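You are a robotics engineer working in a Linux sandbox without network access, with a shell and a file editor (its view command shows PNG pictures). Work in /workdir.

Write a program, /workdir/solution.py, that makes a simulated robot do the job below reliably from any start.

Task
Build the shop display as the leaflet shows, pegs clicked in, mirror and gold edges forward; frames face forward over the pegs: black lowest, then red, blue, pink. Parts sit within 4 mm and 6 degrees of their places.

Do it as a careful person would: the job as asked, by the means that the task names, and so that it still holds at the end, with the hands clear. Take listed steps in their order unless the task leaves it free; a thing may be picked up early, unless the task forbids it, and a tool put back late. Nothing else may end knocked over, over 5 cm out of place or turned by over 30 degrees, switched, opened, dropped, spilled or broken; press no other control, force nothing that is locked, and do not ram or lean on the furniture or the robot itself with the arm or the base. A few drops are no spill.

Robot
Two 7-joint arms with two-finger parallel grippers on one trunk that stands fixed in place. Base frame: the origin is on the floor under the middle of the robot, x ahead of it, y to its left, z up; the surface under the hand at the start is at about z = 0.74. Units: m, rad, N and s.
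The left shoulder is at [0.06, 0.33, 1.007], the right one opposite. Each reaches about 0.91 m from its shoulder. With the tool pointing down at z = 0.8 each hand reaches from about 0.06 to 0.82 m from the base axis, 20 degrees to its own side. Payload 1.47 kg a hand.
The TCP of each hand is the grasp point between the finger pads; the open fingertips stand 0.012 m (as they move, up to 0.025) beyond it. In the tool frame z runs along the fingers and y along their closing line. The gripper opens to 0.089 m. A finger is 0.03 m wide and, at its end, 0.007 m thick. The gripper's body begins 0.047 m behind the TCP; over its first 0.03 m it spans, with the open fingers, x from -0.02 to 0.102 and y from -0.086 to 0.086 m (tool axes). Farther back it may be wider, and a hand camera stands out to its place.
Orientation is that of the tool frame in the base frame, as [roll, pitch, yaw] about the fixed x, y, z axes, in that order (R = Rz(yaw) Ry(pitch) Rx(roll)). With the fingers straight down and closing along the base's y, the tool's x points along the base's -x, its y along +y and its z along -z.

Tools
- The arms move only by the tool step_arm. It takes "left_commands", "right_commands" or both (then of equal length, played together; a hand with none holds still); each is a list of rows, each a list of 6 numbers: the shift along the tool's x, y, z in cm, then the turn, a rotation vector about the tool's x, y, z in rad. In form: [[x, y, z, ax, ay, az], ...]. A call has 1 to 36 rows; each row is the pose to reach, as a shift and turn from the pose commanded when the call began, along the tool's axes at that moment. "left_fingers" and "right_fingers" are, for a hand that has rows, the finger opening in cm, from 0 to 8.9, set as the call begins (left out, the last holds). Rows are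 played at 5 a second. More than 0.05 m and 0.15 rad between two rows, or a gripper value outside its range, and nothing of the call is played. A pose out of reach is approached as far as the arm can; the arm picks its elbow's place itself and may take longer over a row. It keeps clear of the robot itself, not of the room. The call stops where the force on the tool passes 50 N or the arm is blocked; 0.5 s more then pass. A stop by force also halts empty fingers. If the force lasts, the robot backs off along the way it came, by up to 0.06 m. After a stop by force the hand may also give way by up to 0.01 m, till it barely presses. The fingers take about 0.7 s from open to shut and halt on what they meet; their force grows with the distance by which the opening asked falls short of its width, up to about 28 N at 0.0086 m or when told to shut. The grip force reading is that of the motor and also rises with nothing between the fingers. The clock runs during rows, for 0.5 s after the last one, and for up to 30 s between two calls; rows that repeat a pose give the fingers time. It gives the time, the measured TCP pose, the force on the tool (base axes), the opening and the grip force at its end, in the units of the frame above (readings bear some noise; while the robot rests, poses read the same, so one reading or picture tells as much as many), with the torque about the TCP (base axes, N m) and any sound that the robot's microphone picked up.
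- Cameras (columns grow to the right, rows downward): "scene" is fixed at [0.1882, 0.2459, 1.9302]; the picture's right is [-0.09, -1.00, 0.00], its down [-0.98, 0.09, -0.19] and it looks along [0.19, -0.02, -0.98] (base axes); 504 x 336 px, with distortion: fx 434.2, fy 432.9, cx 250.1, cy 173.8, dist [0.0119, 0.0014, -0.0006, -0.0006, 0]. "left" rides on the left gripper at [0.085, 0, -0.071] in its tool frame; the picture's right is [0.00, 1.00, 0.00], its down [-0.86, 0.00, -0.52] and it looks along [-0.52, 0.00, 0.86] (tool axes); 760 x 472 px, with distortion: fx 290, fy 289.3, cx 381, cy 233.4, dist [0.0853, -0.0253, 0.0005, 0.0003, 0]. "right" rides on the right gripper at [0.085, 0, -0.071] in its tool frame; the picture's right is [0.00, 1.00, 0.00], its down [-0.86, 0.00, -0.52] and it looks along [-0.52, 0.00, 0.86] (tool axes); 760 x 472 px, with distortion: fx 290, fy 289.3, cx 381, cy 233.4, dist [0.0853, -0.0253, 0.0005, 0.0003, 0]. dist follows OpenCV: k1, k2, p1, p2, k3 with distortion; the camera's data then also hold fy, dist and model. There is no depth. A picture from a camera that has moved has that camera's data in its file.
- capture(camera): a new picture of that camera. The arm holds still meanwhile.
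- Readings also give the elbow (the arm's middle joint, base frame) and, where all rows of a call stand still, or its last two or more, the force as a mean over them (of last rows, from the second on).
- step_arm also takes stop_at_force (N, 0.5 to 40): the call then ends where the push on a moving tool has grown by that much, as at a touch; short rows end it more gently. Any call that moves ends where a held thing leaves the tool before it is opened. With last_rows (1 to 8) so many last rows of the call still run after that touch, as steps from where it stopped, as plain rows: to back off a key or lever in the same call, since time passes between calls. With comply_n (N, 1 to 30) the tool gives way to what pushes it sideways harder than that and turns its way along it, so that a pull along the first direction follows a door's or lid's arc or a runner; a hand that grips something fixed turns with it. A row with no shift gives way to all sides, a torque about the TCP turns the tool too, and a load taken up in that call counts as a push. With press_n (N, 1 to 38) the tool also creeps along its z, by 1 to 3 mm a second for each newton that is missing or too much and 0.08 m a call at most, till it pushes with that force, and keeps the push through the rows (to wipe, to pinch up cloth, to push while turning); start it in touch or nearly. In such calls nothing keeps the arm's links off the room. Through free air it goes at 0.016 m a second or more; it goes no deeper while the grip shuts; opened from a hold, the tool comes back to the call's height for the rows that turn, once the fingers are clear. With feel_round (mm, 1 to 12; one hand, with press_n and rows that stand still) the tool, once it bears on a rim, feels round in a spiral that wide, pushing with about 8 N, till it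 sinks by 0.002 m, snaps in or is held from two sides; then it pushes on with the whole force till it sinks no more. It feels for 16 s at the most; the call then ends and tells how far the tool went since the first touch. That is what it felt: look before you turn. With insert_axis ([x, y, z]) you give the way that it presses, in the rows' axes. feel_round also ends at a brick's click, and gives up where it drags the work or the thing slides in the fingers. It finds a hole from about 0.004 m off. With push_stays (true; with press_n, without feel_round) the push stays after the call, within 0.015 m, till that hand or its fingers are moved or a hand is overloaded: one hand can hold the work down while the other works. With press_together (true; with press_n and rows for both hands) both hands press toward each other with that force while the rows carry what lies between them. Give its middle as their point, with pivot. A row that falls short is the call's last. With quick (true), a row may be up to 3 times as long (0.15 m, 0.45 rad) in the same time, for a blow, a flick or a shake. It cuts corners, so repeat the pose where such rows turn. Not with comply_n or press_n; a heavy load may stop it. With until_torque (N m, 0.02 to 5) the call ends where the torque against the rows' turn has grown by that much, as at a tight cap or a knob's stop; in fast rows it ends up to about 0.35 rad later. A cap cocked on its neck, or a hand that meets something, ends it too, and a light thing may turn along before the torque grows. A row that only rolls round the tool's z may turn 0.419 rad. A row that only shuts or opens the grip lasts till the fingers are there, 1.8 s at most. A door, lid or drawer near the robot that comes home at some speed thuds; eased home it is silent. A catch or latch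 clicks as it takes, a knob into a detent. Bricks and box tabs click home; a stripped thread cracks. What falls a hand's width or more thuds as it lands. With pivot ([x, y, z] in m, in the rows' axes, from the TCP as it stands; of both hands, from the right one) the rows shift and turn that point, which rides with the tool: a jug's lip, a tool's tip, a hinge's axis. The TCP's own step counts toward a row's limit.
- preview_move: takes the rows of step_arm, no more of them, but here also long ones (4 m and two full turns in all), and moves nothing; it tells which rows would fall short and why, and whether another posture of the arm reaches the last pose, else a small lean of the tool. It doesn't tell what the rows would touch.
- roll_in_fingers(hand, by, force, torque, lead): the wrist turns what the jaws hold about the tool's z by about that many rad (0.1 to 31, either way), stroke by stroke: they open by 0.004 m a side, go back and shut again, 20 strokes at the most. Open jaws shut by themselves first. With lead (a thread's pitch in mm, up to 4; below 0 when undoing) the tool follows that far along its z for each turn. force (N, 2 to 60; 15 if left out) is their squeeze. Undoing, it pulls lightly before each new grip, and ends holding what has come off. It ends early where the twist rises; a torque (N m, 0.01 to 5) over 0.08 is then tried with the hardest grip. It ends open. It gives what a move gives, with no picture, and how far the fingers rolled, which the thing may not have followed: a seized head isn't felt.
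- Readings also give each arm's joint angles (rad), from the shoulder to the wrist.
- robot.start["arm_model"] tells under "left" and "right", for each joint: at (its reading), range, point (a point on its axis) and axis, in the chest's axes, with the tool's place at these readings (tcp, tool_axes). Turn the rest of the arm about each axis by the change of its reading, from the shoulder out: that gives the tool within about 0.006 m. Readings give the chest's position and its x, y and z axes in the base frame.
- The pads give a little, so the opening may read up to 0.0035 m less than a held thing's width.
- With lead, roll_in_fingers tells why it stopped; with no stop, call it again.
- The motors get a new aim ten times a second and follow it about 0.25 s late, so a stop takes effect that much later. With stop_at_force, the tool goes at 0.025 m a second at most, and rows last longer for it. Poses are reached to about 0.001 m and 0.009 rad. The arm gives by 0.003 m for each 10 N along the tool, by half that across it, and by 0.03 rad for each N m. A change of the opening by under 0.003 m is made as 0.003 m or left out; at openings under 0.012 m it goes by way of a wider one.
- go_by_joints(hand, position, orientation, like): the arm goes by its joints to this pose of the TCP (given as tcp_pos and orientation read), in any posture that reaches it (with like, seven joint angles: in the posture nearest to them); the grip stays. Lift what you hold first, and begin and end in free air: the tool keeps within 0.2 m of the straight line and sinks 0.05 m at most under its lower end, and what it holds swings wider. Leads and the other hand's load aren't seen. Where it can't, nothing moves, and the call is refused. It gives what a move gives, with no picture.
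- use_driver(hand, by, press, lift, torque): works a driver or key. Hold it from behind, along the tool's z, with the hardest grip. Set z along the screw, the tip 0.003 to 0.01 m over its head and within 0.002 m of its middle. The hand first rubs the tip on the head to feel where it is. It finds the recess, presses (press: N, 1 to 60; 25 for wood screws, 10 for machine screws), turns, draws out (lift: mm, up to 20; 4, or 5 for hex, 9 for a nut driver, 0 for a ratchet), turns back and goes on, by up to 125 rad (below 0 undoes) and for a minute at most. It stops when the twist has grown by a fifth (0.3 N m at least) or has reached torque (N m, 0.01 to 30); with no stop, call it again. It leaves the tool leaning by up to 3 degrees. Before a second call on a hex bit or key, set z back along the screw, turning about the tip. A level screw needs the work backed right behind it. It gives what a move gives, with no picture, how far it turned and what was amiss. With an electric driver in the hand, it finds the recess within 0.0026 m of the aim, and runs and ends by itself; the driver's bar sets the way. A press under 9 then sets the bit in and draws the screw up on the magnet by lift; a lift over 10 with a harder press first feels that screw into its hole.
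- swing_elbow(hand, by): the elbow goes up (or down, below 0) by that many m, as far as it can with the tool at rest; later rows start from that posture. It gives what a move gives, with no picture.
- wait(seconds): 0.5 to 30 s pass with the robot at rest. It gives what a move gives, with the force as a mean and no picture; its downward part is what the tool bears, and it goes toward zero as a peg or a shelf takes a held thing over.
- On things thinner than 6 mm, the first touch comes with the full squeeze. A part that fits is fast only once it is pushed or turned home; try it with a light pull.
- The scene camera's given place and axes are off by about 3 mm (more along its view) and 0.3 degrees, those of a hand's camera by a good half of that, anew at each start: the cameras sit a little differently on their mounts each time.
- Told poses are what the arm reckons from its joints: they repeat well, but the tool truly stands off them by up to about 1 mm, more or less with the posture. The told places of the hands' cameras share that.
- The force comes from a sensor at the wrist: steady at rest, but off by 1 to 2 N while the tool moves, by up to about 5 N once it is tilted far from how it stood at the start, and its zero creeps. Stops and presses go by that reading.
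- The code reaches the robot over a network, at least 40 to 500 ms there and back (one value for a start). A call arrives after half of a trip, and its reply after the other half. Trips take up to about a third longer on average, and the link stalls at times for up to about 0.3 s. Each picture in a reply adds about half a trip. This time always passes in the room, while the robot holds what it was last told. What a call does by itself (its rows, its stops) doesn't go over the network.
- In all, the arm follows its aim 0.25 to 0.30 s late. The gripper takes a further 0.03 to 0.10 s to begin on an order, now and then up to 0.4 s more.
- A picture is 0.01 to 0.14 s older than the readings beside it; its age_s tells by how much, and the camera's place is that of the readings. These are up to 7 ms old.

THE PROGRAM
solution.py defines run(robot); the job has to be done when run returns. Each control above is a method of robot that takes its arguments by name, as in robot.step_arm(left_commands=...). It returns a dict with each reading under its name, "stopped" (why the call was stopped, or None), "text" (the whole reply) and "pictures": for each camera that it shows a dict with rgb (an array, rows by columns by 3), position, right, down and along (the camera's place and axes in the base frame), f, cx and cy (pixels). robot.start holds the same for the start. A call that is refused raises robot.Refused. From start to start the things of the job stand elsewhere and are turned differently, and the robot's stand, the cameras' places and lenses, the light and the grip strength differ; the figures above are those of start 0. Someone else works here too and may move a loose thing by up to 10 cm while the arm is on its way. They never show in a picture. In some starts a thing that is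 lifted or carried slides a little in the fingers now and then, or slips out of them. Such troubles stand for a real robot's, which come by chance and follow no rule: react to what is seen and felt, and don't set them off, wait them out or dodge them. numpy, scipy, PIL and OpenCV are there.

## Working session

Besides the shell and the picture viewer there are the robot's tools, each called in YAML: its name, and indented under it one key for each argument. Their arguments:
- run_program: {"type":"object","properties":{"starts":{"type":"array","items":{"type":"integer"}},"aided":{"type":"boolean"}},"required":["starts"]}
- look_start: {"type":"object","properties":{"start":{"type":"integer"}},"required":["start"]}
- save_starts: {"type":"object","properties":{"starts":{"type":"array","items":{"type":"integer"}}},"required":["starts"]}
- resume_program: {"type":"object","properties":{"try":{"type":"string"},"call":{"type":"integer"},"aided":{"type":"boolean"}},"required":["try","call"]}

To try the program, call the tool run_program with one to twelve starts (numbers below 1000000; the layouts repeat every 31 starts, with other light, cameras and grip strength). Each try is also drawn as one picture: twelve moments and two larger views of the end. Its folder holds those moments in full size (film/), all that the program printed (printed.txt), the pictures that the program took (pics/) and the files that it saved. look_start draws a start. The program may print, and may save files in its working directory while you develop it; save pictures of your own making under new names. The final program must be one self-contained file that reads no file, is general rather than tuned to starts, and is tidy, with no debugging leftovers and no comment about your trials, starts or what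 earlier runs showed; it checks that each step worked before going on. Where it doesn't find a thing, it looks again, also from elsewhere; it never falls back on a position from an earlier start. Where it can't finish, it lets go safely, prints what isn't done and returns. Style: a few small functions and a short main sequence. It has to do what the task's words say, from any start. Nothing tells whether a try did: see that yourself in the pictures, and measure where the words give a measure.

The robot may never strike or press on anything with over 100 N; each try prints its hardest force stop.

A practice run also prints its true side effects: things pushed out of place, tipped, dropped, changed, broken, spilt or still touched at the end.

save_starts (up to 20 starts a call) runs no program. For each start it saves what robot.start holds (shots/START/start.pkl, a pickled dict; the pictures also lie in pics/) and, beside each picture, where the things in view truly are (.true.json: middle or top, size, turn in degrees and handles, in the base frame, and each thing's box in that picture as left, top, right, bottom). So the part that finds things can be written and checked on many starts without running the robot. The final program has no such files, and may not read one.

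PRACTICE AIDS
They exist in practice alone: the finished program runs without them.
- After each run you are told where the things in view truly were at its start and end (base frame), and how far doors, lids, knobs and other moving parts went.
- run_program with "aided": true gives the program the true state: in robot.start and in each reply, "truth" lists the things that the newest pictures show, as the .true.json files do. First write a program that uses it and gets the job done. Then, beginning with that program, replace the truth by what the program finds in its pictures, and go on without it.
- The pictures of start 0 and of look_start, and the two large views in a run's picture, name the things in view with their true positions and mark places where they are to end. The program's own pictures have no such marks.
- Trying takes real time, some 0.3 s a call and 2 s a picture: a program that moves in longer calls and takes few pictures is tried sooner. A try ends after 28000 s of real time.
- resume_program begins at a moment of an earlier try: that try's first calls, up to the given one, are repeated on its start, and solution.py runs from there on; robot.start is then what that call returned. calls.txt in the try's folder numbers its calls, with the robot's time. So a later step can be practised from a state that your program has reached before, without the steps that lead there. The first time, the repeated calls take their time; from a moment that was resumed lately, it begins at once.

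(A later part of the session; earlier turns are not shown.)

run_program:
  starts: [0,2,3,4,7,10,11,13,14,15,20,30]
  aided: true

```text
start 0: the program ran to its end; ended at 1070 s after 501 calls; force stops 0; side effects: none; picture: runs/024_start0/film.png
truly, at the start (base frame, m): display plinth middle [0.513, 0.2, 0.75], turned -90.0 degrees; stepped side panel middle [0.538, 0.402, 0.819], turned -8.0 degrees; stepped side panel middle [0.531, 0.354, 0.819], turned -8.0 degrees; display shelf middle [0.366, 0.632, 0.754], turned -109.0 degrees; display frame middle [0.491, -0.175, 0.763], turned 96.0 degrees; display shelf middle [0.439, 0.607, 0.754], turned -109.0 degrees; display frame middle [0.353, -0.188, 0.763], turned -91.0 degrees; display shelf middle [0.513, 0.581, 0.754], turned -109.0 degrees; display frame middle [0.54, -0.213, 0.763], turned -92.0 degrees; display shelf middle [0.587, 0.555, 0.754], turned -109.0 degrees; display frame middle [0.428, -0.124, 0.763], turned -114.0 degrees; mirror panel middle [0.545, 0.046, 0.8], turned 0.0 degrees; header sign middle [0.313, 0.024, 0.76], turned -99.0 degrees; name plate middle [0.545, -0.026, 0.763], turned 0.0 degrees; nose peg middle [0.312, -0.162, 0.746], turned 81.0 degrees; nose peg middle [0.344, 0.31, 0.746], turned -173.0 degrees
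truly, at the end (base frame, m): display plinth middle [0.513, 0.2, 0.75], turned -90.0 degrees; stepped side panel middle [0.522, 0.278, 0.823], turned 0.0 degrees; stepped side panel middle [0.522, 0.122, 0.823], turned 0.0 degrees; display shelf middle [0.436, 0.2, 0.784], turned -90.0 degrees; display frame middle [0.428, 0.2, 0.81], turned -90.0 degrees; display shelf middle [0.485, 0.2, 0.812], turned -90.0 degrees; display frame middle [0.477, 0.2, 0.838], turned -90.0 degrees; display shelf middle [0.535, 0.2, 0.84], turned -90.0 degrees; display frame middle [0.527, 0.2, 0.866], turned -90.0 degrees; display shelf middle [0.585, 0.2, 0.868], turned -90.0 degrees; display frame middle [0.577, 0.201, 0.894], turned -90.0 degrees; mirror panel middle [0.622, 0.2, 0.92], turned 90.0 degrees; header sign middle [0.622, 0.2, 0.984], turned -90.0 degrees; name plate middle [0.397, 0.2, 0.767], turned -90.0 degrees; nose peg middle [0.425, 0.2, 0.793], turned 122.0 degrees; nose peg middle [0.524, 0.2, 0.849], turned 4.0 degrees
the left hand found no way
the mirror is not where it was
the black frame does not sit right
the display is built
clock 1070 calls 501 cpu 90

start 2: the program ran to its end; ended at 945 s after 460 calls; force stops 0; side effects: none; picture: runs/024_start2/film.png
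truly, at the start (base frame, m): display plinth middle [0.463, 0.25, 0.75], turned -90.0 degrees; stepped side panel middle [0.448, 0.437, 0.819], turned 2.0 degrees; stepped side panel middle [0.449, 0.389, 0.819], turned 2.0 degrees; display shelf middle [0.406, 0.585, 0.754], turned -96.0 degrees; display frame middle [0.477, -0.208, 0.763], turned -108.0 degrees; display shelf middle [0.483, 0.577, 0.754], turned -96.0 degrees; display frame middle [0.3, -0.118, 0.763], turned -85.0 degrees; display shelf middle [0.561, 0.569, 0.754], turned -96.0 degrees; display frame middle [0.596, -0.13, 0.763], turned -66.0 degrees; display shelf middle [0.638, 0.561, 0.754], turned -96.0 degrees; display frame middle [0.379, -0.148, 0.763], turned -114.0 degrees; mirror panel middle [0.495, 0.096, 0.8], turned 0.0 degrees; header sign middle [0.739, 0.13, 0.76], turned 71.0 degrees; name plate middle [0.495, 0.024, 0.763], turned 0.0 degrees; nose peg middle [0.246, 0.258, 0.746], turned -136.0 degrees; nose peg middle [0.509, -0.017, 0.746], turned 66.0 degrees
truly, at the end (base frame, m): display plinth middle [0.463, 0.25, 0.75], turned -90.0 degrees; stepped side panel middle [0.472, 0.172, 0.823], turned 0.0 degrees; stepped side panel middle [0.472, 0.328, 0.823], turned 0.0 degrees; display shelf middle [0.386, 0.25, 0.784], turned -90.0 degrees; display frame middle [0.378, 0.25, 0.81], turned -90.0 degrees; display shelf middle [0.435, 0.25, 0.812], turned -90.0 degrees; display frame middle [0.427, 0.25, 0.838], turned -90.0 degrees; display shelf middle [0.485, 0.25, 0.84], turned -90.0 degrees; display frame middle [0.478, 0.249, 0.866], turned -90.0 degrees; display shelf middle [0.535, 0.25, 0.868], turned -90.0 degrees; display frame middle [0.527, 0.251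, 0.894], turned -90.0 degrees; mirror panel middle [0.572, 0.25, 0.92], turned 90.0 degrees; header sign middle [0.572, 0.25, 0.984], turned 90.0 degrees; name plate middle [0.347, 0.25, 0.767], turned 90.0 degrees; nose peg middle [0.375, 0.25, 0.793], turned 55.0 degrees; nose peg middle [0.524, 0.25, 0.877], turned 29.0 degrees
the peg is not where it was
the mirror is not where it was
the display is built
clock 945 calls 460 cpu 92

start 3: the program ran to its end; ended at 1208 s after 500 calls; force stops 0; side effects: none; picture: runs/024_start3/film.png
truly, at the start (base frame, m): display plinth middle [0.71, 0.147, 0.75], turned -92.0 degrees; stepped side panel middle [0.678, 0.336, 0.819], turned -4.0 degrees; stepped side panel middle [0.675, 0.288, 0.819], turned -4.0 degrees; display shelf middle [0.489, 0.512, 0.754], turned -99.0 degrees; display frame middle [0.445, -0.13, 0.763], turned -68.0 degrees; display shelf middle [0.566, 0.501, 0.754], turned -99.0 degrees; display frame middle [0.523, -0.231, 0.763], turned -91.0 degrees; display shelf middle [0.644, 0.489, 0.754], turned -99.0 degrees; display frame middle [0.856, -0.095, 0.763], turned -97.0 degrees; display shelf middle [0.721, 0.477, 0.754], turned -99.0 degrees; display frame middle [0.573, -0.204, 0.763], turned -106.0 degrees; mirror panel middle [0.694, -0.02, 0.8], turned 2.0 degrees; header sign middle [0.651, -0.243, 0.76], turned 76.0 degrees; name plate middle [0.696, -0.092, 0.763], turned 2.0 degrees; nose peg middle [0.892, 0.12, 0.746], turned -93.0 degrees; nose peg middle [0.513, 0.258, 0.746], turned -48.0 degrees
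truly, at the end (base frame, m): display plinth middle [0.597, 0.12, 0.75], turned -93.0 degrees; stepped side panel middle [0.61, 0.197, 0.823], turned -3.0 degrees; stepped side panel middle [0.602, 0.041, 0.823], turned -3.0 degrees; display shelf middle [0.52, 0.123, 0.784], turned -93.0 degrees; display frame middle [0.512, 0.124, 0.81], turned -93.0 degrees; display shelf middle [0.57, 0.121, 0.812], turned -93.0 degrees; display frame middle [0.562, 0.12, 0.838], turned -93.0 degrees; display shelf middle [0.619, 0.119, 0.84], turned -93.0 degrees; display frame middle [0.612, 0.12, 0.866], turned -94.0 degrees; display shelf middle [0.669, 0.116, 0.868], turned -93.0 degrees; display frame middle [0.662, 0.117, 0.894], turned -93.0 degrees; mirror panel middle [0.706, 0.114, 0.92], turned -93.0 degrees; header sign middle [0.706, 0.113, 0.984], turned 87.0 degrees; name plate middle [0.481, 0.126, 0.767], turned -93.0 degrees; nose peg middle [0.559, 0.122, 0.821], turned 24.0 degrees; nose peg middle [0.509, 0.124, 0.793], turned 56.0 degrees
the mirror is not where it was
the mirror is not where it was
the mirror is not where it was
the mirror is not where it was
the mirror is not where it was
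the display is built
clock 1208 calls 500 cpu 161

start 4: the program ran to its end; ended at 1451 s after 583 calls; force stops 0; side effects: none; picture: runs/024_start4/film.png
truly, at the start (base frame, m): display plinth middle [0.469, 0.239, 0.75], turned 91.0 degrees; stepped side panel middle [0.503, 0.449, 0.819], turned 8.0 degrees; stepped side panel middle [0.51, 0.401, 0.819], turned 8.0 degrees; display shelf middle [0.422, 0.619, 0.754], turned -97.0 degrees; display frame middle [0.525, -0.086, 0.763], turned -120.0 degrees; display shelf middle [0.499, 0.609, 0.754], turned -97.0 degrees; display frame middle [0.361, -0.105, 0.763], turned -93.0 degrees; display shelf middle [0.577, 0.6, 0.754], turned -97.0 degrees; display frame middle [0.669, -0.1, 0.763], turned -92.0 degrees; display shelf middle [0.654, 0.591, 0.754], turned -97.0 degrees; display frame middle [0.446, -0.125, 0.763], turned -89.0 degrees; mirror panel middle [0.564, 0.103, 0.8], turned 0.0 degrees; header sign middle [0.565, 0.067, 0.766], turned 0.0 degrees; name plate middle [0.565, 0.031, 0.763], turned 0.0 degrees; nose peg middle [0.319, -0.111, 0.746], turned -16.0 degrees; nose peg middle [0.31, 0.117, 0.746], turned 98.0 degrees
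truly, at the end (base frame, m): display plinth middle [0.469, 0.239, 0.75], turned 91.0 degrees; stepped side panel middle [0.458, 0.317, 0.823], turned -179.0 degrees; stepped side panel middle [0.462, 0.161, 0.823], turned -179.0 degrees; display shelf middle [0.546, 0.241, 0.784], turned 91.0 degrees; display frame middle [0.554, 0.241, 0.81], turned 91.0 degrees; display shelf middle [0.497, 0.24, 0.812], turned 91.0 degrees; display frame middle [0.504, 0.242, 0.838], turned 91.0 degrees; display shelf middle [0.447, 0.239, 0.84], turned 91.0 degrees; display frame middle [0.455, 0.238, 0.866], turned 91.0 degrees; display shelf middle [0.396, 0.238, 0.868], turned 91.0 degrees; display frame middle [0.404, 0.235, 0.894], turned 92.0 degrees; mirror panel middle [0.36, 0.236, 0.92], turned 92.0 degrees; header sign middle [0.36, 0.236, 0.984], turned -89.0 degrees; name plate middle [0.586, 0.242, 0.767], turned 91.0 degrees; nose peg middle [0.508, 0.24, 0.821], turned -140.0 degrees; nose peg middle [0.557, 0.242, 0.793], turned -120.0 degrees
the shelf slipped out of the fingers
the shelf slipped out of the fingers
the peg is not where it was
the peg is not where it was
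the blue frame does not sit right
the left hand found no way
the pink frame does not sit right
time limit
clock 1451 calls 583 cpu 139

start 7: the program ran to its end; ended at 1455 s after 628 calls; force stops 0; side effects: none; picture: runs/024_start7/film.png
truly, at the start (base frame, m): display plinth middle [0.726, 0.08, 0.75], turned 84.0 degrees; stepped side panel middle [0.717, 0.316, 0.819], turned 2.0 degrees; stepped side panel middle [0.719, 0.268, 0.819], turned 2.0 degrees; display shelf middle [0.499, 0.464, 0.754], turned -88.0 degrees; display frame middle [0.653, -0.264, 0.763], turned -77.0 degrees; display shelf middle [0.577, 0.466, 0.754], turned -88.0 degrees; display frame middle [0.51, -0.242, 0.763], turned -100.0 degrees; display shelf middle [0.655, 0.468, 0.754], turned -88.0 degrees; display frame middle [0.76, -0.3, 0.763], turned -84.0 degrees; display shelf middle [0.733, 0.47, 0.754], turned -88.0 degrees; display frame middle [0.58, -0.255, 0.763], turned -108.0 degrees; mirror panel middle [0.655, -0.063, 0.8], turned 1.0 degrees; header sign middle [0.713, -0.25, 0.76], turned 88.0 degrees; name plate middle [0.657, -0.135, 0.763], turned 1.0 degrees; nose peg middle [0.526, 0.035, 0.746], turned 162.0 degrees; nose peg middle [0.906, -0.145, 0.746], turned 83.0 degrees
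truly, at the end (base frame, m): display plinth middle [0.617, 0.112, 0.75], turned 86.0 degrees; stepped side panel middle [0.615, 0.19, 0.823], turned 176.0 degrees; stepped side panel middle [0.602, 0.035, 0.823], turned 176.0 degrees; display shelf middle [0.695, 0.106, 0.784], turned 86.0 degrees; display frame middle [0.703, 0.105, 0.81], turned 86.0 degrees; display shelf middle [0.645, 0.11, 0.812], turned 86.0 degrees; display frame middle [0.653, 0.107, 0.838], turned 85.0 degrees; display shelf middle [0.595, 0.114, 0.84], turned 86.0 degrees; display frame middle [0.603, 0.113, 0.866], turned 85.0 degrees; display shelf middle [0.546, 0.118, 0.868], turned 86.0 degrees; display frame middle [0.553, 0.114, 0.894], turned 85.0 degrees; mirror panel middle [0.509, 0.12, 0.92], turned 86.0 degrees; header sign middle [0.509, 0.12, 0.984], turned -94.0 degrees; name plate middle [0.733, 0.103, 0.767], turned -95.0 degrees; nose peg middle [0.705, 0.105, 0.793], turned 104.0 degrees; nose peg middle [0.556, 0.117, 0.877], turned 166.0 degrees
truly, parts that move: left temple turns from 8 (shut) to 90 (open) degrees: 8 at the start, 8 to 8 on the way, 8 at the end; left temple turns from 8 (shut) to 90 (open) degrees: 8 at the start, 8 to 8 on the way, 8 at the end; left temple turns from 8 (shut) to 90 (open) degrees: 8 at the start, 8 to 8 on the way, 8 at the end; right temple turns from 0 (shut) to 90 (open) degrees: 0 at the start, 0 to 0.2 on the way, 0.1 at the end
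the peg is not where it was
the peg is not where it was
the side panel is not where it was
the shelf slipped out of the fingers
time limit
clock 1455 calls 628 cpu 206

start 10: the program ran to its end; ended at 1054 s after 481 calls; force stops 0; side effects: none; picture: runs/024_start10/film.png
truly, at the start (base frame, m): display plinth middle [0.604, 0.257, 0.75], turned -84.0 degrees; stepped side panel middle [0.614, 0.462, 0.819], turned -4.0 degrees; stepped side panel middle [0.61, 0.414, 0.819], turned -4.0 degrees; display shelf middle [0.446, 0.618, 0.754], turned -87.0 degrees; display frame middle [0.6, -0.111, 0.763], turned -106.0 degrees; display shelf middle [0.524, 0.623, 0.754], turned -87.0 degrees; display frame middle [0.45, -0.104, 0.763], turned -111.0 degrees; display shelf middle [0.602, 0.627, 0.754], turned -87.0 degrees; display frame middle [0.706, -0.088, 0.763], turned -94.0 degrees; display shelf middle [0.68, 0.631, 0.754], turned -87.0 degrees; display frame middle [0.526, -0.12, 0.763], turned -92.0 degrees; mirror panel middle [0.666, 0.092, 0.8], turned -3.0 degrees; header sign middle [0.861, -0.028, 0.76], turned -87.0 degrees; name plate middle [0.661, 0.021, 0.763], turned -3.0 degrees; nose peg middle [0.428, 0.27, 0.746], turned -106.0 degrees; nose peg middle [0.744, -0.063, 0.746], turned -81.0 degrees
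truly, at the end (base frame, m): display plinth middle [0.604, 0.257, 0.75], turned -84.0 degrees; stepped side panel middle [0.605, 0.336, 0.823], turned 6.0 degrees; stepped side panel middle [0.622, 0.181, 0.823], turned 6.0 degrees; display shelf middle [0.527, 0.249, 0.784], turned -84.0 degrees; display frame middle [0.52, 0.248, 0.81], turned -84.0 degrees; display shelf middle [0.577, 0.254, 0.812], turned -84.0 degrees; display frame middle [0.569, 0.253, 0.838], turned -84.0 degrees; display shelf middle [0.626, 0.26, 0.84], turned -84.0 degrees; display frame middle [0.619, 0.259, 0.866], turned -84.0 degrees; display shelf middle [0.676, 0.265, 0.868], turned -84.0 degrees; display frame middle [0.668, 0.265, 0.894], turned -84.0 degrees; mirror panel middle [0.713, 0.27, 0.92], turned -84.0 degrees; header sign middle [0.713, 0.27, 0.984], turned -83.0 degrees; name plate middle [0.489, 0.245, 0.767], turned -84.0 degrees; nose peg middle [0.516, 0.248, 0.793], turned 4.0 degrees; nose peg middle [0.615, 0.259, 0.849], turned 102.0 degrees
the peg is not where it was
the peg is not where it was
the mirror is not where it was
the mirror is not where it was
the display is built
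clock 1054 calls 481 cpu 90

start 11: the program ran to its end; ended at 890 s after 411 calls; force stops 0; side effects: none; picture: runs/024_start11/film.png
truly, at the start (base frame, m): display plinth middle [0.563, 0.15, 0.75], turned -90.0 degrees; stepped side panel middle [0.577, 0.334, 0.819], turned -5.0 degrees; stepped side panel middle [0.573, 0.286, 0.819], turned -5.0 degrees; display shelf middle [0.39, 0.518, 0.754], turned -99.0 degrees; display frame middle [0.619, -0.313, 0.763], turned 91.0 degrees; display shelf middle [0.467, 0.506, 0.754], turned -99.0 degrees; display frame middle [0.42, -0.192, 0.763], turned -94.0 degrees; display shelf middle [0.544, 0.494, 0.754], turned -99.0 degrees; display frame middle [0.761, -0.111, 0.763], turned -93.0 degrees; display shelf middle [0.621, 0.482, 0.754], turned -99.0 degrees; display frame middle [0.535, -0.258, 0.763], turned -117.0 degrees; mirror panel middle [0.595, -0.004, 0.8], turned 0.0 degrees; header sign middle [0.795, 0.153, 0.76], turned -115.0 degrees; name plate middle [0.595, -0.076, 0.763], turned 0.0 degrees; nose peg middle [0.485, -0.126, 0.746], turned 82.0 degrees; nose peg middle [0.602, -0.174, 0.746], turned 35.0 degrees
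truly, at the end (base frame, m): display plinth middle [0.563, 0.15, 0.75], turned -90.0 degrees; stepped side panel middle [0.572, 0.228, 0.823], turned 0.0 degrees; stepped side panel middle [0.572, 0.072, 0.823], turned 0.0 degrees; display shelf middle [0.486, 0.15, 0.784], turned -90.0 degrees; display frame middle [0.478, 0.151, 0.81], turned -90.0 degrees; display shelf middle [0.535, 0.15, 0.812], turned -90.0 degrees; display frame middle [0.525, 0.149, 0.838], turned -90.0 degrees; display shelf middle [0.585, 0.15, 0.84], turned -90.0 degrees; display frame middle [0.577, 0.151, 0.866], turned -90.0 degrees; display shelf middle [0.635, 0.15, 0.868], turned -90.0 degrees; display frame middle [0.627, 0.151, 0.894], turned -90.0 degrees; mirror panel middle [0.672, 0.15, 0.92], turned -90.0 degrees; header sign middle [0.672, 0.15, 0.984], turned -90.0 degrees; name plate middle [0.447, 0.15, 0.767], turned -90.0 degrees; nose peg middle [0.475, 0.15, 0.793], turned -120.0 degrees; nose peg middle [0.524, 0.15, 0.821], turned 119.0 degrees
truly, parts that move: left temple turns from 8 (shut) to 90 (open) degrees: 8 at the start, 8 to 8 on the way, 8 at the end; right temple turns from 0 (shut) to 90 (open) degrees: 0 at the start, 0 to 0 on the way, 0 at the end
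the hands can not get at the peg
the hands can not get at the peg
the peg is not where it was
the hands can not get at the peg
the hands can not get at the peg
the hands can not get at the peg
GAVE UP peg
not done: peg
clock 890 calls 411 cpu 77

start 13: the program ran to its end; ended at 1063 s after 490 calls; force stops 0; side effects: none; picture: runs/024_start13/film.png
truly, at the start (base frame, m): display plinth middle [0.662, 0.134, 0.75], turned -89.0 degrees; stepped side panel middle [0.57, 0.355, 0.819], turned -7.0 degrees; stepped side panel middle [0.564, 0.307, 0.819], turned -7.0 degrees; display shelf middle [0.41, 0.558, 0.754], turned -99.0 degrees; display frame middle [0.58, -0.252, 0.763], turned -98.0 degrees; display shelf middle [0.487, 0.545, 0.754], turned -99.0 degrees; display frame middle [0.435, -0.232, 0.763], turned -80.0 degrees; display shelf middle [0.564, 0.533, 0.754], turned -99.0 degrees; display frame middle [0.662, -0.197, 0.763], turned -79.0 degrees; display shelf middle [0.641, 0.521, 0.754], turned -99.0 degrees; display frame middle [0.513, -0.248, 0.763], turned -93.0 degrees; mirror panel middle [0.564, -0.003, 0.8], turned 0.0 degrees; header sign middle [0.564, -0.039, 0.766], turned 0.0 degrees; name plate middle [0.564, -0.075, 0.763], turned 0.0 degrees; nose peg middle [0.692, -0.083, 0.746], turned -76.0 degrees; nose peg middle [0.597, -0.153, 0.746], turned 145.0 degrees
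truly, at the end (base frame, m): display plinth middle [0.59, 0.142, 0.75], turned -90.0 degrees; stepped side panel middle [0.598, 0.22, 0.823], turned 0.0 degrees; stepped side panel middle [0.599, 0.064, 0.823], turned 0.0 degrees; display shelf middle [0.512, 0.142, 0.784], turned -90.0 degrees; display frame middle [0.503, 0.142, 0.81], turned -90.0 degrees; display shelf middle [0.562, 0.142, 0.812], turned -90.0 degrees; display frame middle [0.555, 0.142, 0.838], turned -91.0 degrees; display shelf middle [0.612, 0.142, 0.84], turned -90.0 degrees; display frame middle [0.604, 0.142, 0.866], turned -90.0 degrees; display shelf middle [0.662, 0.142, 0.868], turned -90.0 degrees; display frame middle [0.654, 0.142, 0.894], turned -90.0 degrees; mirror panel middle [0.698, 0.142, 0.92], turned -90.0 degrees; header sign middle [0.698, 0.142, 0.984], turned -90.0 degrees; name plate middle [0.474, 0.142, 0.767], turned -90.0 degrees; nose peg middle [0.601, 0.142, 0.849], turned 64.0 degrees; nose peg middle [0.551, 0.142, 0.821], turned 120.0 degrees
the peg is not where it was
the mirror is not where it was
the mirror is not where it was
the display is built
clock 1063 calls 490 cpu 153

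start 14: the program ran to its end; ended at 1450 s after 606 calls; force stops 0; side effects: none; picture: runs/024_start14/film.png
truly, at the start (base frame, m): display plinth middle [0.663, 0.25, 0.75], turned -90.0 degrees; stepped side panel middle [0.677, 0.442, 0.819], turned 5.0 degrees; stepped side panel middle [0.681, 0.395, 0.819], turned 5.0 degrees; display shelf middle [0.5, 0.647, 0.754], turned -96.0 degrees; display frame middle [0.835, 0.08, 0.763], turned -105.0 degrees; display shelf middle [0.577, 0.64, 0.754], turned -96.0 degrees; display frame middle [0.492, -0.098, 0.763], turned -71.0 degrees; display shelf middle [0.655, 0.632, 0.754], turned -96.0 degrees; display frame middle [0.713, -0.135, 0.763], turned -74.0 degrees; display shelf middle [0.732, 0.624, 0.754], turned -96.0 degrees; display frame middle [0.58, -0.122, 0.763], turned -91.0 degrees; mirror panel middle [0.694, 0.114, 0.8], turned 0.0 degrees; header sign middle [0.456, 0.084, 0.76], turned 102.0 degrees; name plate middle [0.694, 0.042, 0.763], turned 0.0 degrees; nose peg middle [0.466, 0.253, 0.746], turned 129.0 degrees; nose peg middle [0.467, 0.205, 0.746], turned 133.0 degrees
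truly, at the end (base frame, m): display plinth middle [0.628, 0.242, 0.75], turned -91.0 degrees; stepped side panel middle [0.636, 0.164, 0.823], turned -1.0 degrees; stepped side panel middle [0.639, 0.32, 0.823], turned -1.0 degrees; display shelf middle [0.551, 0.243, 0.784], turned -91.0 degrees; display frame middle [0.546, 0.24, 0.81], turned -87.0 degrees; display shelf middle [0.601, 0.242, 0.812], turned -91.0 degrees; display frame middle [0.492, -0.098, 0.763], turned -71.0 degrees; display shelf middle [0.651, 0.242, 0.84], turned -91.0 degrees; display frame middle [0.713, -0.135, 0.763], turned -74.0 degrees; display shelf middle [0.701, 0.241, 0.868], turned -91.0 degrees; display frame middle [0.58, -0.122, 0.763], turned -91.0 degrees; mirror panel middle [0.738, 0.241, 0.92], turned -91.0 degrees; header sign middle [0.737, 0.24, 0.984], turned 89.0 degrees; name plate middle [0.512, 0.244, 0.767], turned -91.0 degrees; nose peg middle [0.54, 0.243, 0.793], turned 108.0 degrees; nose peg middle [0.59, 0.243, 0.821], turned 99.0 degrees
truly, parts that move: left temple turns from 8 (shut) to 90 (open) degrees: 8 at the start, 8 to 8 on the way, 8 at the end; right temple turns from 0 (shut) to 90 (open) degrees: 0 at the start, 0 to 0 on the way, 0 at the end
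the shelf slipped out of the fingers
the peg is not where it was
the black frame does not sit right
the black frame slipped out of the fingers
the black frame is nowhere to be seen
time limit
clock 1450 calls 606 cpu 222

start 15: the program ran to its end; ended at 1061 s after 445 calls; force stops 0; side effects: none; picture: runs/024_start15/film.png
truly, at the start (base frame, m): display plinth middle [0.659, 0.302, 0.75], turned -89.0 degrees; stepped side panel middle [0.698, 0.505, 0.819], turned 0.0 degrees; stepped side panel middle [0.698, 0.457, 0.819], turned 0.0 degrees; display shelf middle [0.591, 0.66, 0.754], turned -93.0 degrees; display frame middle [0.694, -0.07, 0.763], turned 75.0 degrees; display shelf middle [0.669, 0.656, 0.754], turned -93.0 degrees; display frame middle [0.508, -0.108, 0.763], turned -114.0 degrees; display shelf middle [0.747, 0.651, 0.754], turned -93.0 degrees; display frame middle [0.8, -0.053, 0.763], turned -61.0 degrees; display shelf middle [0.825, 0.647, 0.754], turned -93.0 degrees; display frame middle [0.587, -0.063, 0.763], turned -102.0 degrees; mirror panel middle [0.722, 0.122, 0.8], turned -3.0 degrees; header sign middle [0.726, 0.173, 0.76], turned -175.0 degrees; name plate middle [0.719, 0.05, 0.763], turned -3.0 degrees; nose peg middle [0.478, 0.015, 0.746], turned -17.0 degrees; nose peg middle [0.595, 0.118, 0.762], turned -114.0 degrees
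truly, at the end (base frame, m): display plinth middle [0.596, 0.315, 0.75], turned -89.0 degrees; stepped side panel middle [0.603, 0.393, 0.823], turned 1.0 degrees; stepped side panel middle [0.606, 0.237, 0.823], turned 1.0 degrees; display shelf middle [0.518, 0.314, 0.784], turned -89.0 degrees; display frame middle [0.51, 0.314, 0.81], turned -90.0 degrees; display shelf middle [0.568, 0.315, 0.812], turned -89.0 degrees; display frame middle [0.56, 0.315, 0.838], turned -89.0 degrees; display shelf middle [0.618, 0.316, 0.84], turned -89.0 degrees; display frame middle [0.609, 0.317, 0.866], turned -89.0 degrees; display shelf middle [0.668, 0.316, 0.868], turned -89.0 degrees; display frame middle [0.66, 0.317, 0.894], turned -89.0 degrees; mirror panel middle [0.704, 0.317, 0.92], turned -89.0 degrees; header sign middle [0.704, 0.316, 0.984], turned 91.0 degrees; name plate middle [0.48, 0.313, 0.767], turned 91.0 degrees; nose peg middle [0.507, 0.314, 0.793], turned 30.0 degrees; nose peg middle [0.607, 0.315, 0.849], turned -54.0 degrees
the hands can not get at the shelf
the hands can not get at the shelf
the hands can not get at the shelf
the display is built
clock 1061 calls 445 cpu 126

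start 20: the program ran to its end; ended at 1176 s after 517 calls; force stops 0; side effects: none; picture: runs/024_start20/film.png
truly, at the start (base frame, m): display plinth middle [0.636, 0.283, 0.75], turned -94.0 degrees; stepped side panel middle [0.71, 0.496, 0.819], turned 5.0 degrees; stepped side panel middle [0.714, 0.448, 0.819], turned 5.0 degrees; display shelf middle [0.533, 0.672, 0.754], turned -89.0 degrees; display frame middle [0.412, -0.068, 0.763], turned -88.0 degrees; display shelf middle [0.611, 0.674, 0.754], turned -89.0 degrees; display frame middle [0.494, -0.08, 0.763], turned -94.0 degrees; display shelf middle [0.689, 0.676, 0.754], turned -89.0 degrees; display frame middle [0.624, -0.065, 0.763], turned -92.0 degrees; display shelf middle [0.767, 0.678, 0.754], turned -89.0 degrees; display frame middle [0.553, -0.108, 0.763], turned -68.0 degrees; mirror panel middle [0.636, 0.139, 0.8], turned 5.0 degrees; header sign middle [0.639, 0.103, 0.766], turned 5.0 degrees; name plate middle [0.642, 0.067, 0.763], turned 5.0 degrees; nose peg middle [0.846, 0.137, 0.746], turned -32.0 degrees; nose peg middle [0.666, -0.126, 0.746], turned -76.0 degrees
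truly, at the end (base frame, m): display plinth middle [0.61, 0.276, 0.75], turned -91.0 degrees; stepped side panel middle [0.617, 0.198, 0.823], turned -1.0 degrees; stepped side panel middle [0.621, 0.354, 0.823], turned -1.0 degrees; display shelf middle [0.533, 0.278, 0.784], turned -91.0 degrees; display frame middle [0.525, 0.275, 0.81], turned -92.0 degrees; display shelf middle [0.583, 0.277, 0.812], turned -91.0 degrees; display frame middle [0.575, 0.277, 0.838], turned -91.0 degrees; display shelf middle [0.632, 0.276, 0.84], turned -91.0 degrees; display frame middle [0.625, 0.275, 0.866], turned -91.0 degrees; display shelf middle [0.682, 0.274, 0.868], turned -91.0 degrees; display frame middle [0.675, 0.276, 0.894], turned -92.0 degrees; mirror panel middle [0.719, 0.274, 0.92], turned -91.0 degrees; header sign middle [0.719, 0.275, 0.984], turned 89.0 degrees; name plate middle [0.494, 0.279, 0.767], turned -92.0 degrees; nose peg middle [0.671, 0.275, 0.877], turned 27.0 degrees; nose peg middle [0.621, 0.276, 0.849], turned 92.0 degrees
truly, parts that move: right temple turns from 0 (shut) to 90 (open) degrees: 0 at the start, 0 to 0 on the way, 0 at the end
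the display is built
clock 1176 calls 517 cpu 136

start 30: the program ran to its end; ended at 1017 s after 451 calls; force stops 0; side effects: none; picture: runs/024_start30/film.png
truly, at the start (base frame, m): display plinth middle [0.5, 0.253, 0.75], turned -92.0 degrees; stepped side panel middle [0.509, 0.457, 0.819], turned -3.0 degrees; stepped side panel middle [0.506, 0.409, 0.819], turned -3.0 degrees; display shelf middle [0.35, 0.652, 0.754], turned -99.0 degrees; display frame middle [0.547, -0.077, 0.763], turned 93.0 degrees; display shelf middle [0.427, 0.64, 0.754], turned -99.0 degrees; display frame middle [0.381, -0.162, 0.763], turned -99.0 degrees; display shelf middle [0.504, 0.628, 0.754], turned -99.0 degrees; display frame middle [0.614, -0.147, 0.763], turned -103.0 degrees; display shelf middle [0.581, 0.616, 0.754], turned -99.0 degrees; display frame middle [0.464, -0.082, 0.763], turned -120.0 degrees; mirror panel middle [0.545, 0.096, 0.8], turned 0.0 degrees; header sign middle [0.325, 0.156, 0.76], turned -82.0 degrees; name plate middle [0.545, 0.024, 0.763], turned 0.0 degrees; nose peg middle [0.38, -0.032, 0.746], turned -161.0 degrees; nose peg middle [0.416, 0.123, 0.746], turned -115.0 degrees
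truly, at the end (base frame, m): display plinth middle [0.5, 0.253, 0.75], turned -92.0 degrees; stepped side panel middle [0.511, 0.331, 0.823], turned -2.0 degrees; stepped side panel middle [0.506, 0.175, 0.823], turned -2.0 degrees; display shelf middle [0.423, 0.256, 0.784], turned -92.0 degrees; display frame middle [0.415, 0.256, 0.81], turned -92.0 degrees; display shelf middle [0.472, 0.254, 0.812], turned -92.0 degrees; display frame middle [0.464, 0.255, 0.838], turned -92.0 degrees; display shelf middle [0.522, 0.253, 0.84], turned -92.0 degrees; display frame middle [0.515, 0.254, 0.866], turned -92.0 degrees; display shelf middle [0.572, 0.251, 0.868], turned -92.0 degrees; display frame middle [0.563, 0.251, 0.894], turned -92.0 degrees; mirror panel middle [0.609, 0.25, 0.92], turned -92.0 degrees; header sign middle [0.609, 0.25, 0.984], turned -92.0 degrees; name plate middle [0.384, 0.257, 0.767], turned 88.0 degrees; nose peg middle [0.461, 0.254, 0.821], turned 27.0 degrees; nose peg middle [0.511, 0.253, 0.849], turned 108.0 degrees
the display is built
clock 1017 calls 451 cpu 84
```

```bash
cd /workdir
for s in 0 2 3 10 13; do echo "== $s"; grep -n -A6 " track mirror" runs/024_start$s/log.txt | grep "refit\|= (\|TROUBLE" | cut -c1-170 | head -14; done
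```

```text
== 0
1169-   666 #318    refit share 0.77 of 42 moved (1.1 -0.7 0.0) (0.0 -0.0 -179.9) cpu 0.1
1171-   666 #318   TROUBLE the mirror is not where it was
1182-   668 #320    refit share 0.75 of 42 moved (0.2 0.2 -0.0) (-0.0 -0.0 0.0) cpu 0.1
1187-   671 #322    refit share 0.63 of 32 moved (0.5 -0.2 -0.0) (0.0 0.0 0.0) cpu 0.1
== 2
114-    62 #22       refit share 0.33 of 13 moved (0.3 0.1 0.0) (0.0 -0.0 0.0) cpu 0.0
119-    65 #24       refit share 0.49 of 93 moved (-0.1 0.5 -0.0) (0.3 -0.0 -0.7) cpu 0.1
1150-   637 #313    refit share 0.77 of 43 moved (1.0 -0.2 -0.0) (-0.0 -0.0 179.9) cpu 0.0
1152-   637 #313   TROUBLE the mirror is not where it was
1163-   639 #315    refit share 0.77 of 43 moved (0.2 -0.0 -0.0) (-0.0 -0.0 -0.0) cpu 0.0
1168-   642 #317    refit share 0.61 of 32 moved (0.1 -0.1 0.0) (-0.0 0.0 -0.0) cpu 0.0
== 3
1136-   736 #319    refit share 0.87 of 34 moved (0.4 -0.4 0.0) (0.0 -0.0 -179.8) cpu 0.1
1138-   736 #319   TROUBLE the mirror is not where it was
1152-   751 #323    refit share 0.40 of 28 moved (0.6 -0.3 0.1) (0.0 -0.0 -0.2) cpu 0.1
1157-   755 #325    refit share 0.09 of 19 moved (-1.4 -0.1 0.1) (0.0 0.0 0.0) cpu 0.1
1161-   758 #327   TROUBLE the mirror is not where it was
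1209-   802 #339    refit share 0.58 of 67 moved (13.9 0.2 -0.0) (-0.5 0.6 -179.6) cpu 0.1
1211-   802 #339   TROUBLE the mirror is not where it was
1224-   814 #342    refit share 0.79 of 40 moved (-5.7 -0.4 0.0) (0.5 -0.7 179.9) cpu 0.1
1226-   814 #342   TROUBLE the mirror is not where it was
1239-   826 #345    refit share 0.57 of 30 moved (-6.0 0.2 -0.1) (-0.0 -0.0 0.2) cpu 0.1
1244-   830 #347    refit share 0.37 of 26 moved (23.1 -1.1 0.0) (-0.0 -0.0 -0.9) cpu 0.1
1248-   833 #349   TROUBLE the mirror is not where it was
1293-   865 #359    refit share 0.84 of 37 moved (0.6 0.6 -0.0) (0.0 -0.0 -0.0) cpu 0.1
1298-   868 #361    refit share 0.75 of 30 moved (-0.0 -0.4 -0.0) (0.0 0.0 0.0) cpu 0.1
== 10
1130-   647 #308    refit share 0.82 of 37 moved (-1.3 -1.5 -0.0) (-0.0 0.0 -180.0) cpu 0.0
1132-   647 #308   TROUBLE the mirror is not where it was
1143-   650 #310    refit share 0.76 of 48 moved (2.9 0.7 0.1) (-0.0 0.0 -179.9) cpu 0.1
1145-   650 #310   TROUBLE the mirror is not where it was
1156-   652 #312    refit share 0.78 of 43 moved (1.4 0.0 0.1) (0.0 0.0 0.0) cpu 0.1
1161-   655 #314    refit share 0.65 of 32 moved (-1.4 -0.1 0.2) (0.0 -0.0 -0.0) cpu 0.1
== 13
297-   187 #64      refit share 0.29 of 8 moved (0.7 0.5 -0.0) (0.0 0.0 0.3) cpu 0.1
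302-   190 #66      refit share 0.78 of 43 moved (1.1 -0.1 0.0) (-0.0 0.0 0.2) cpu 0.1
902-   495 #227    refit share 0.13 of 20 moved (3.3 -1.1 -0.1) (-0.0 0.0 -0.4) cpu 0.0
907-   499 #229    refit share 0.45 of 137 moved (0.2 1.1 -0.0) (-0.0 0.1 0.4) cpu 0.1
1082-   625 #288    refit share 0.33 of 14 moved (0.3 1.0 -0.0) (-0.0 0.0 0.1) cpu 0.0
1085-   625 #288    refit share 0.71 of 10 moved (0.0 2.1 -0.0) (0.0 0.0 -0.0) cpu 0.0
1227-   739 #342    refit share 0.79 of 37 moved (-0.0 -1.3 -0.1) (0.8 -3.2 179.8) cpu 0.1
1229-   739 #342   TROUBLE the mirror is not where it was
1240-   741 #344    refit share 0.74 of 43 moved (2.8 0.2 0.0) (-0.7 3.2 -179.9) cpu 0.1
1242-   741 #344   TROUBLE the mirror is not where it was
1253-   749 #346    refit share 0.86 of 34 moved (-1.6 -0.1 0.0) (-0.0 -0.0 0.0) cpu 0.1
1258-   752 #348    refit share 0.56 of 34 moved (-1.4 -0.1 -0.1) (-0.0 0.0 0.1) cpu 0.1
```

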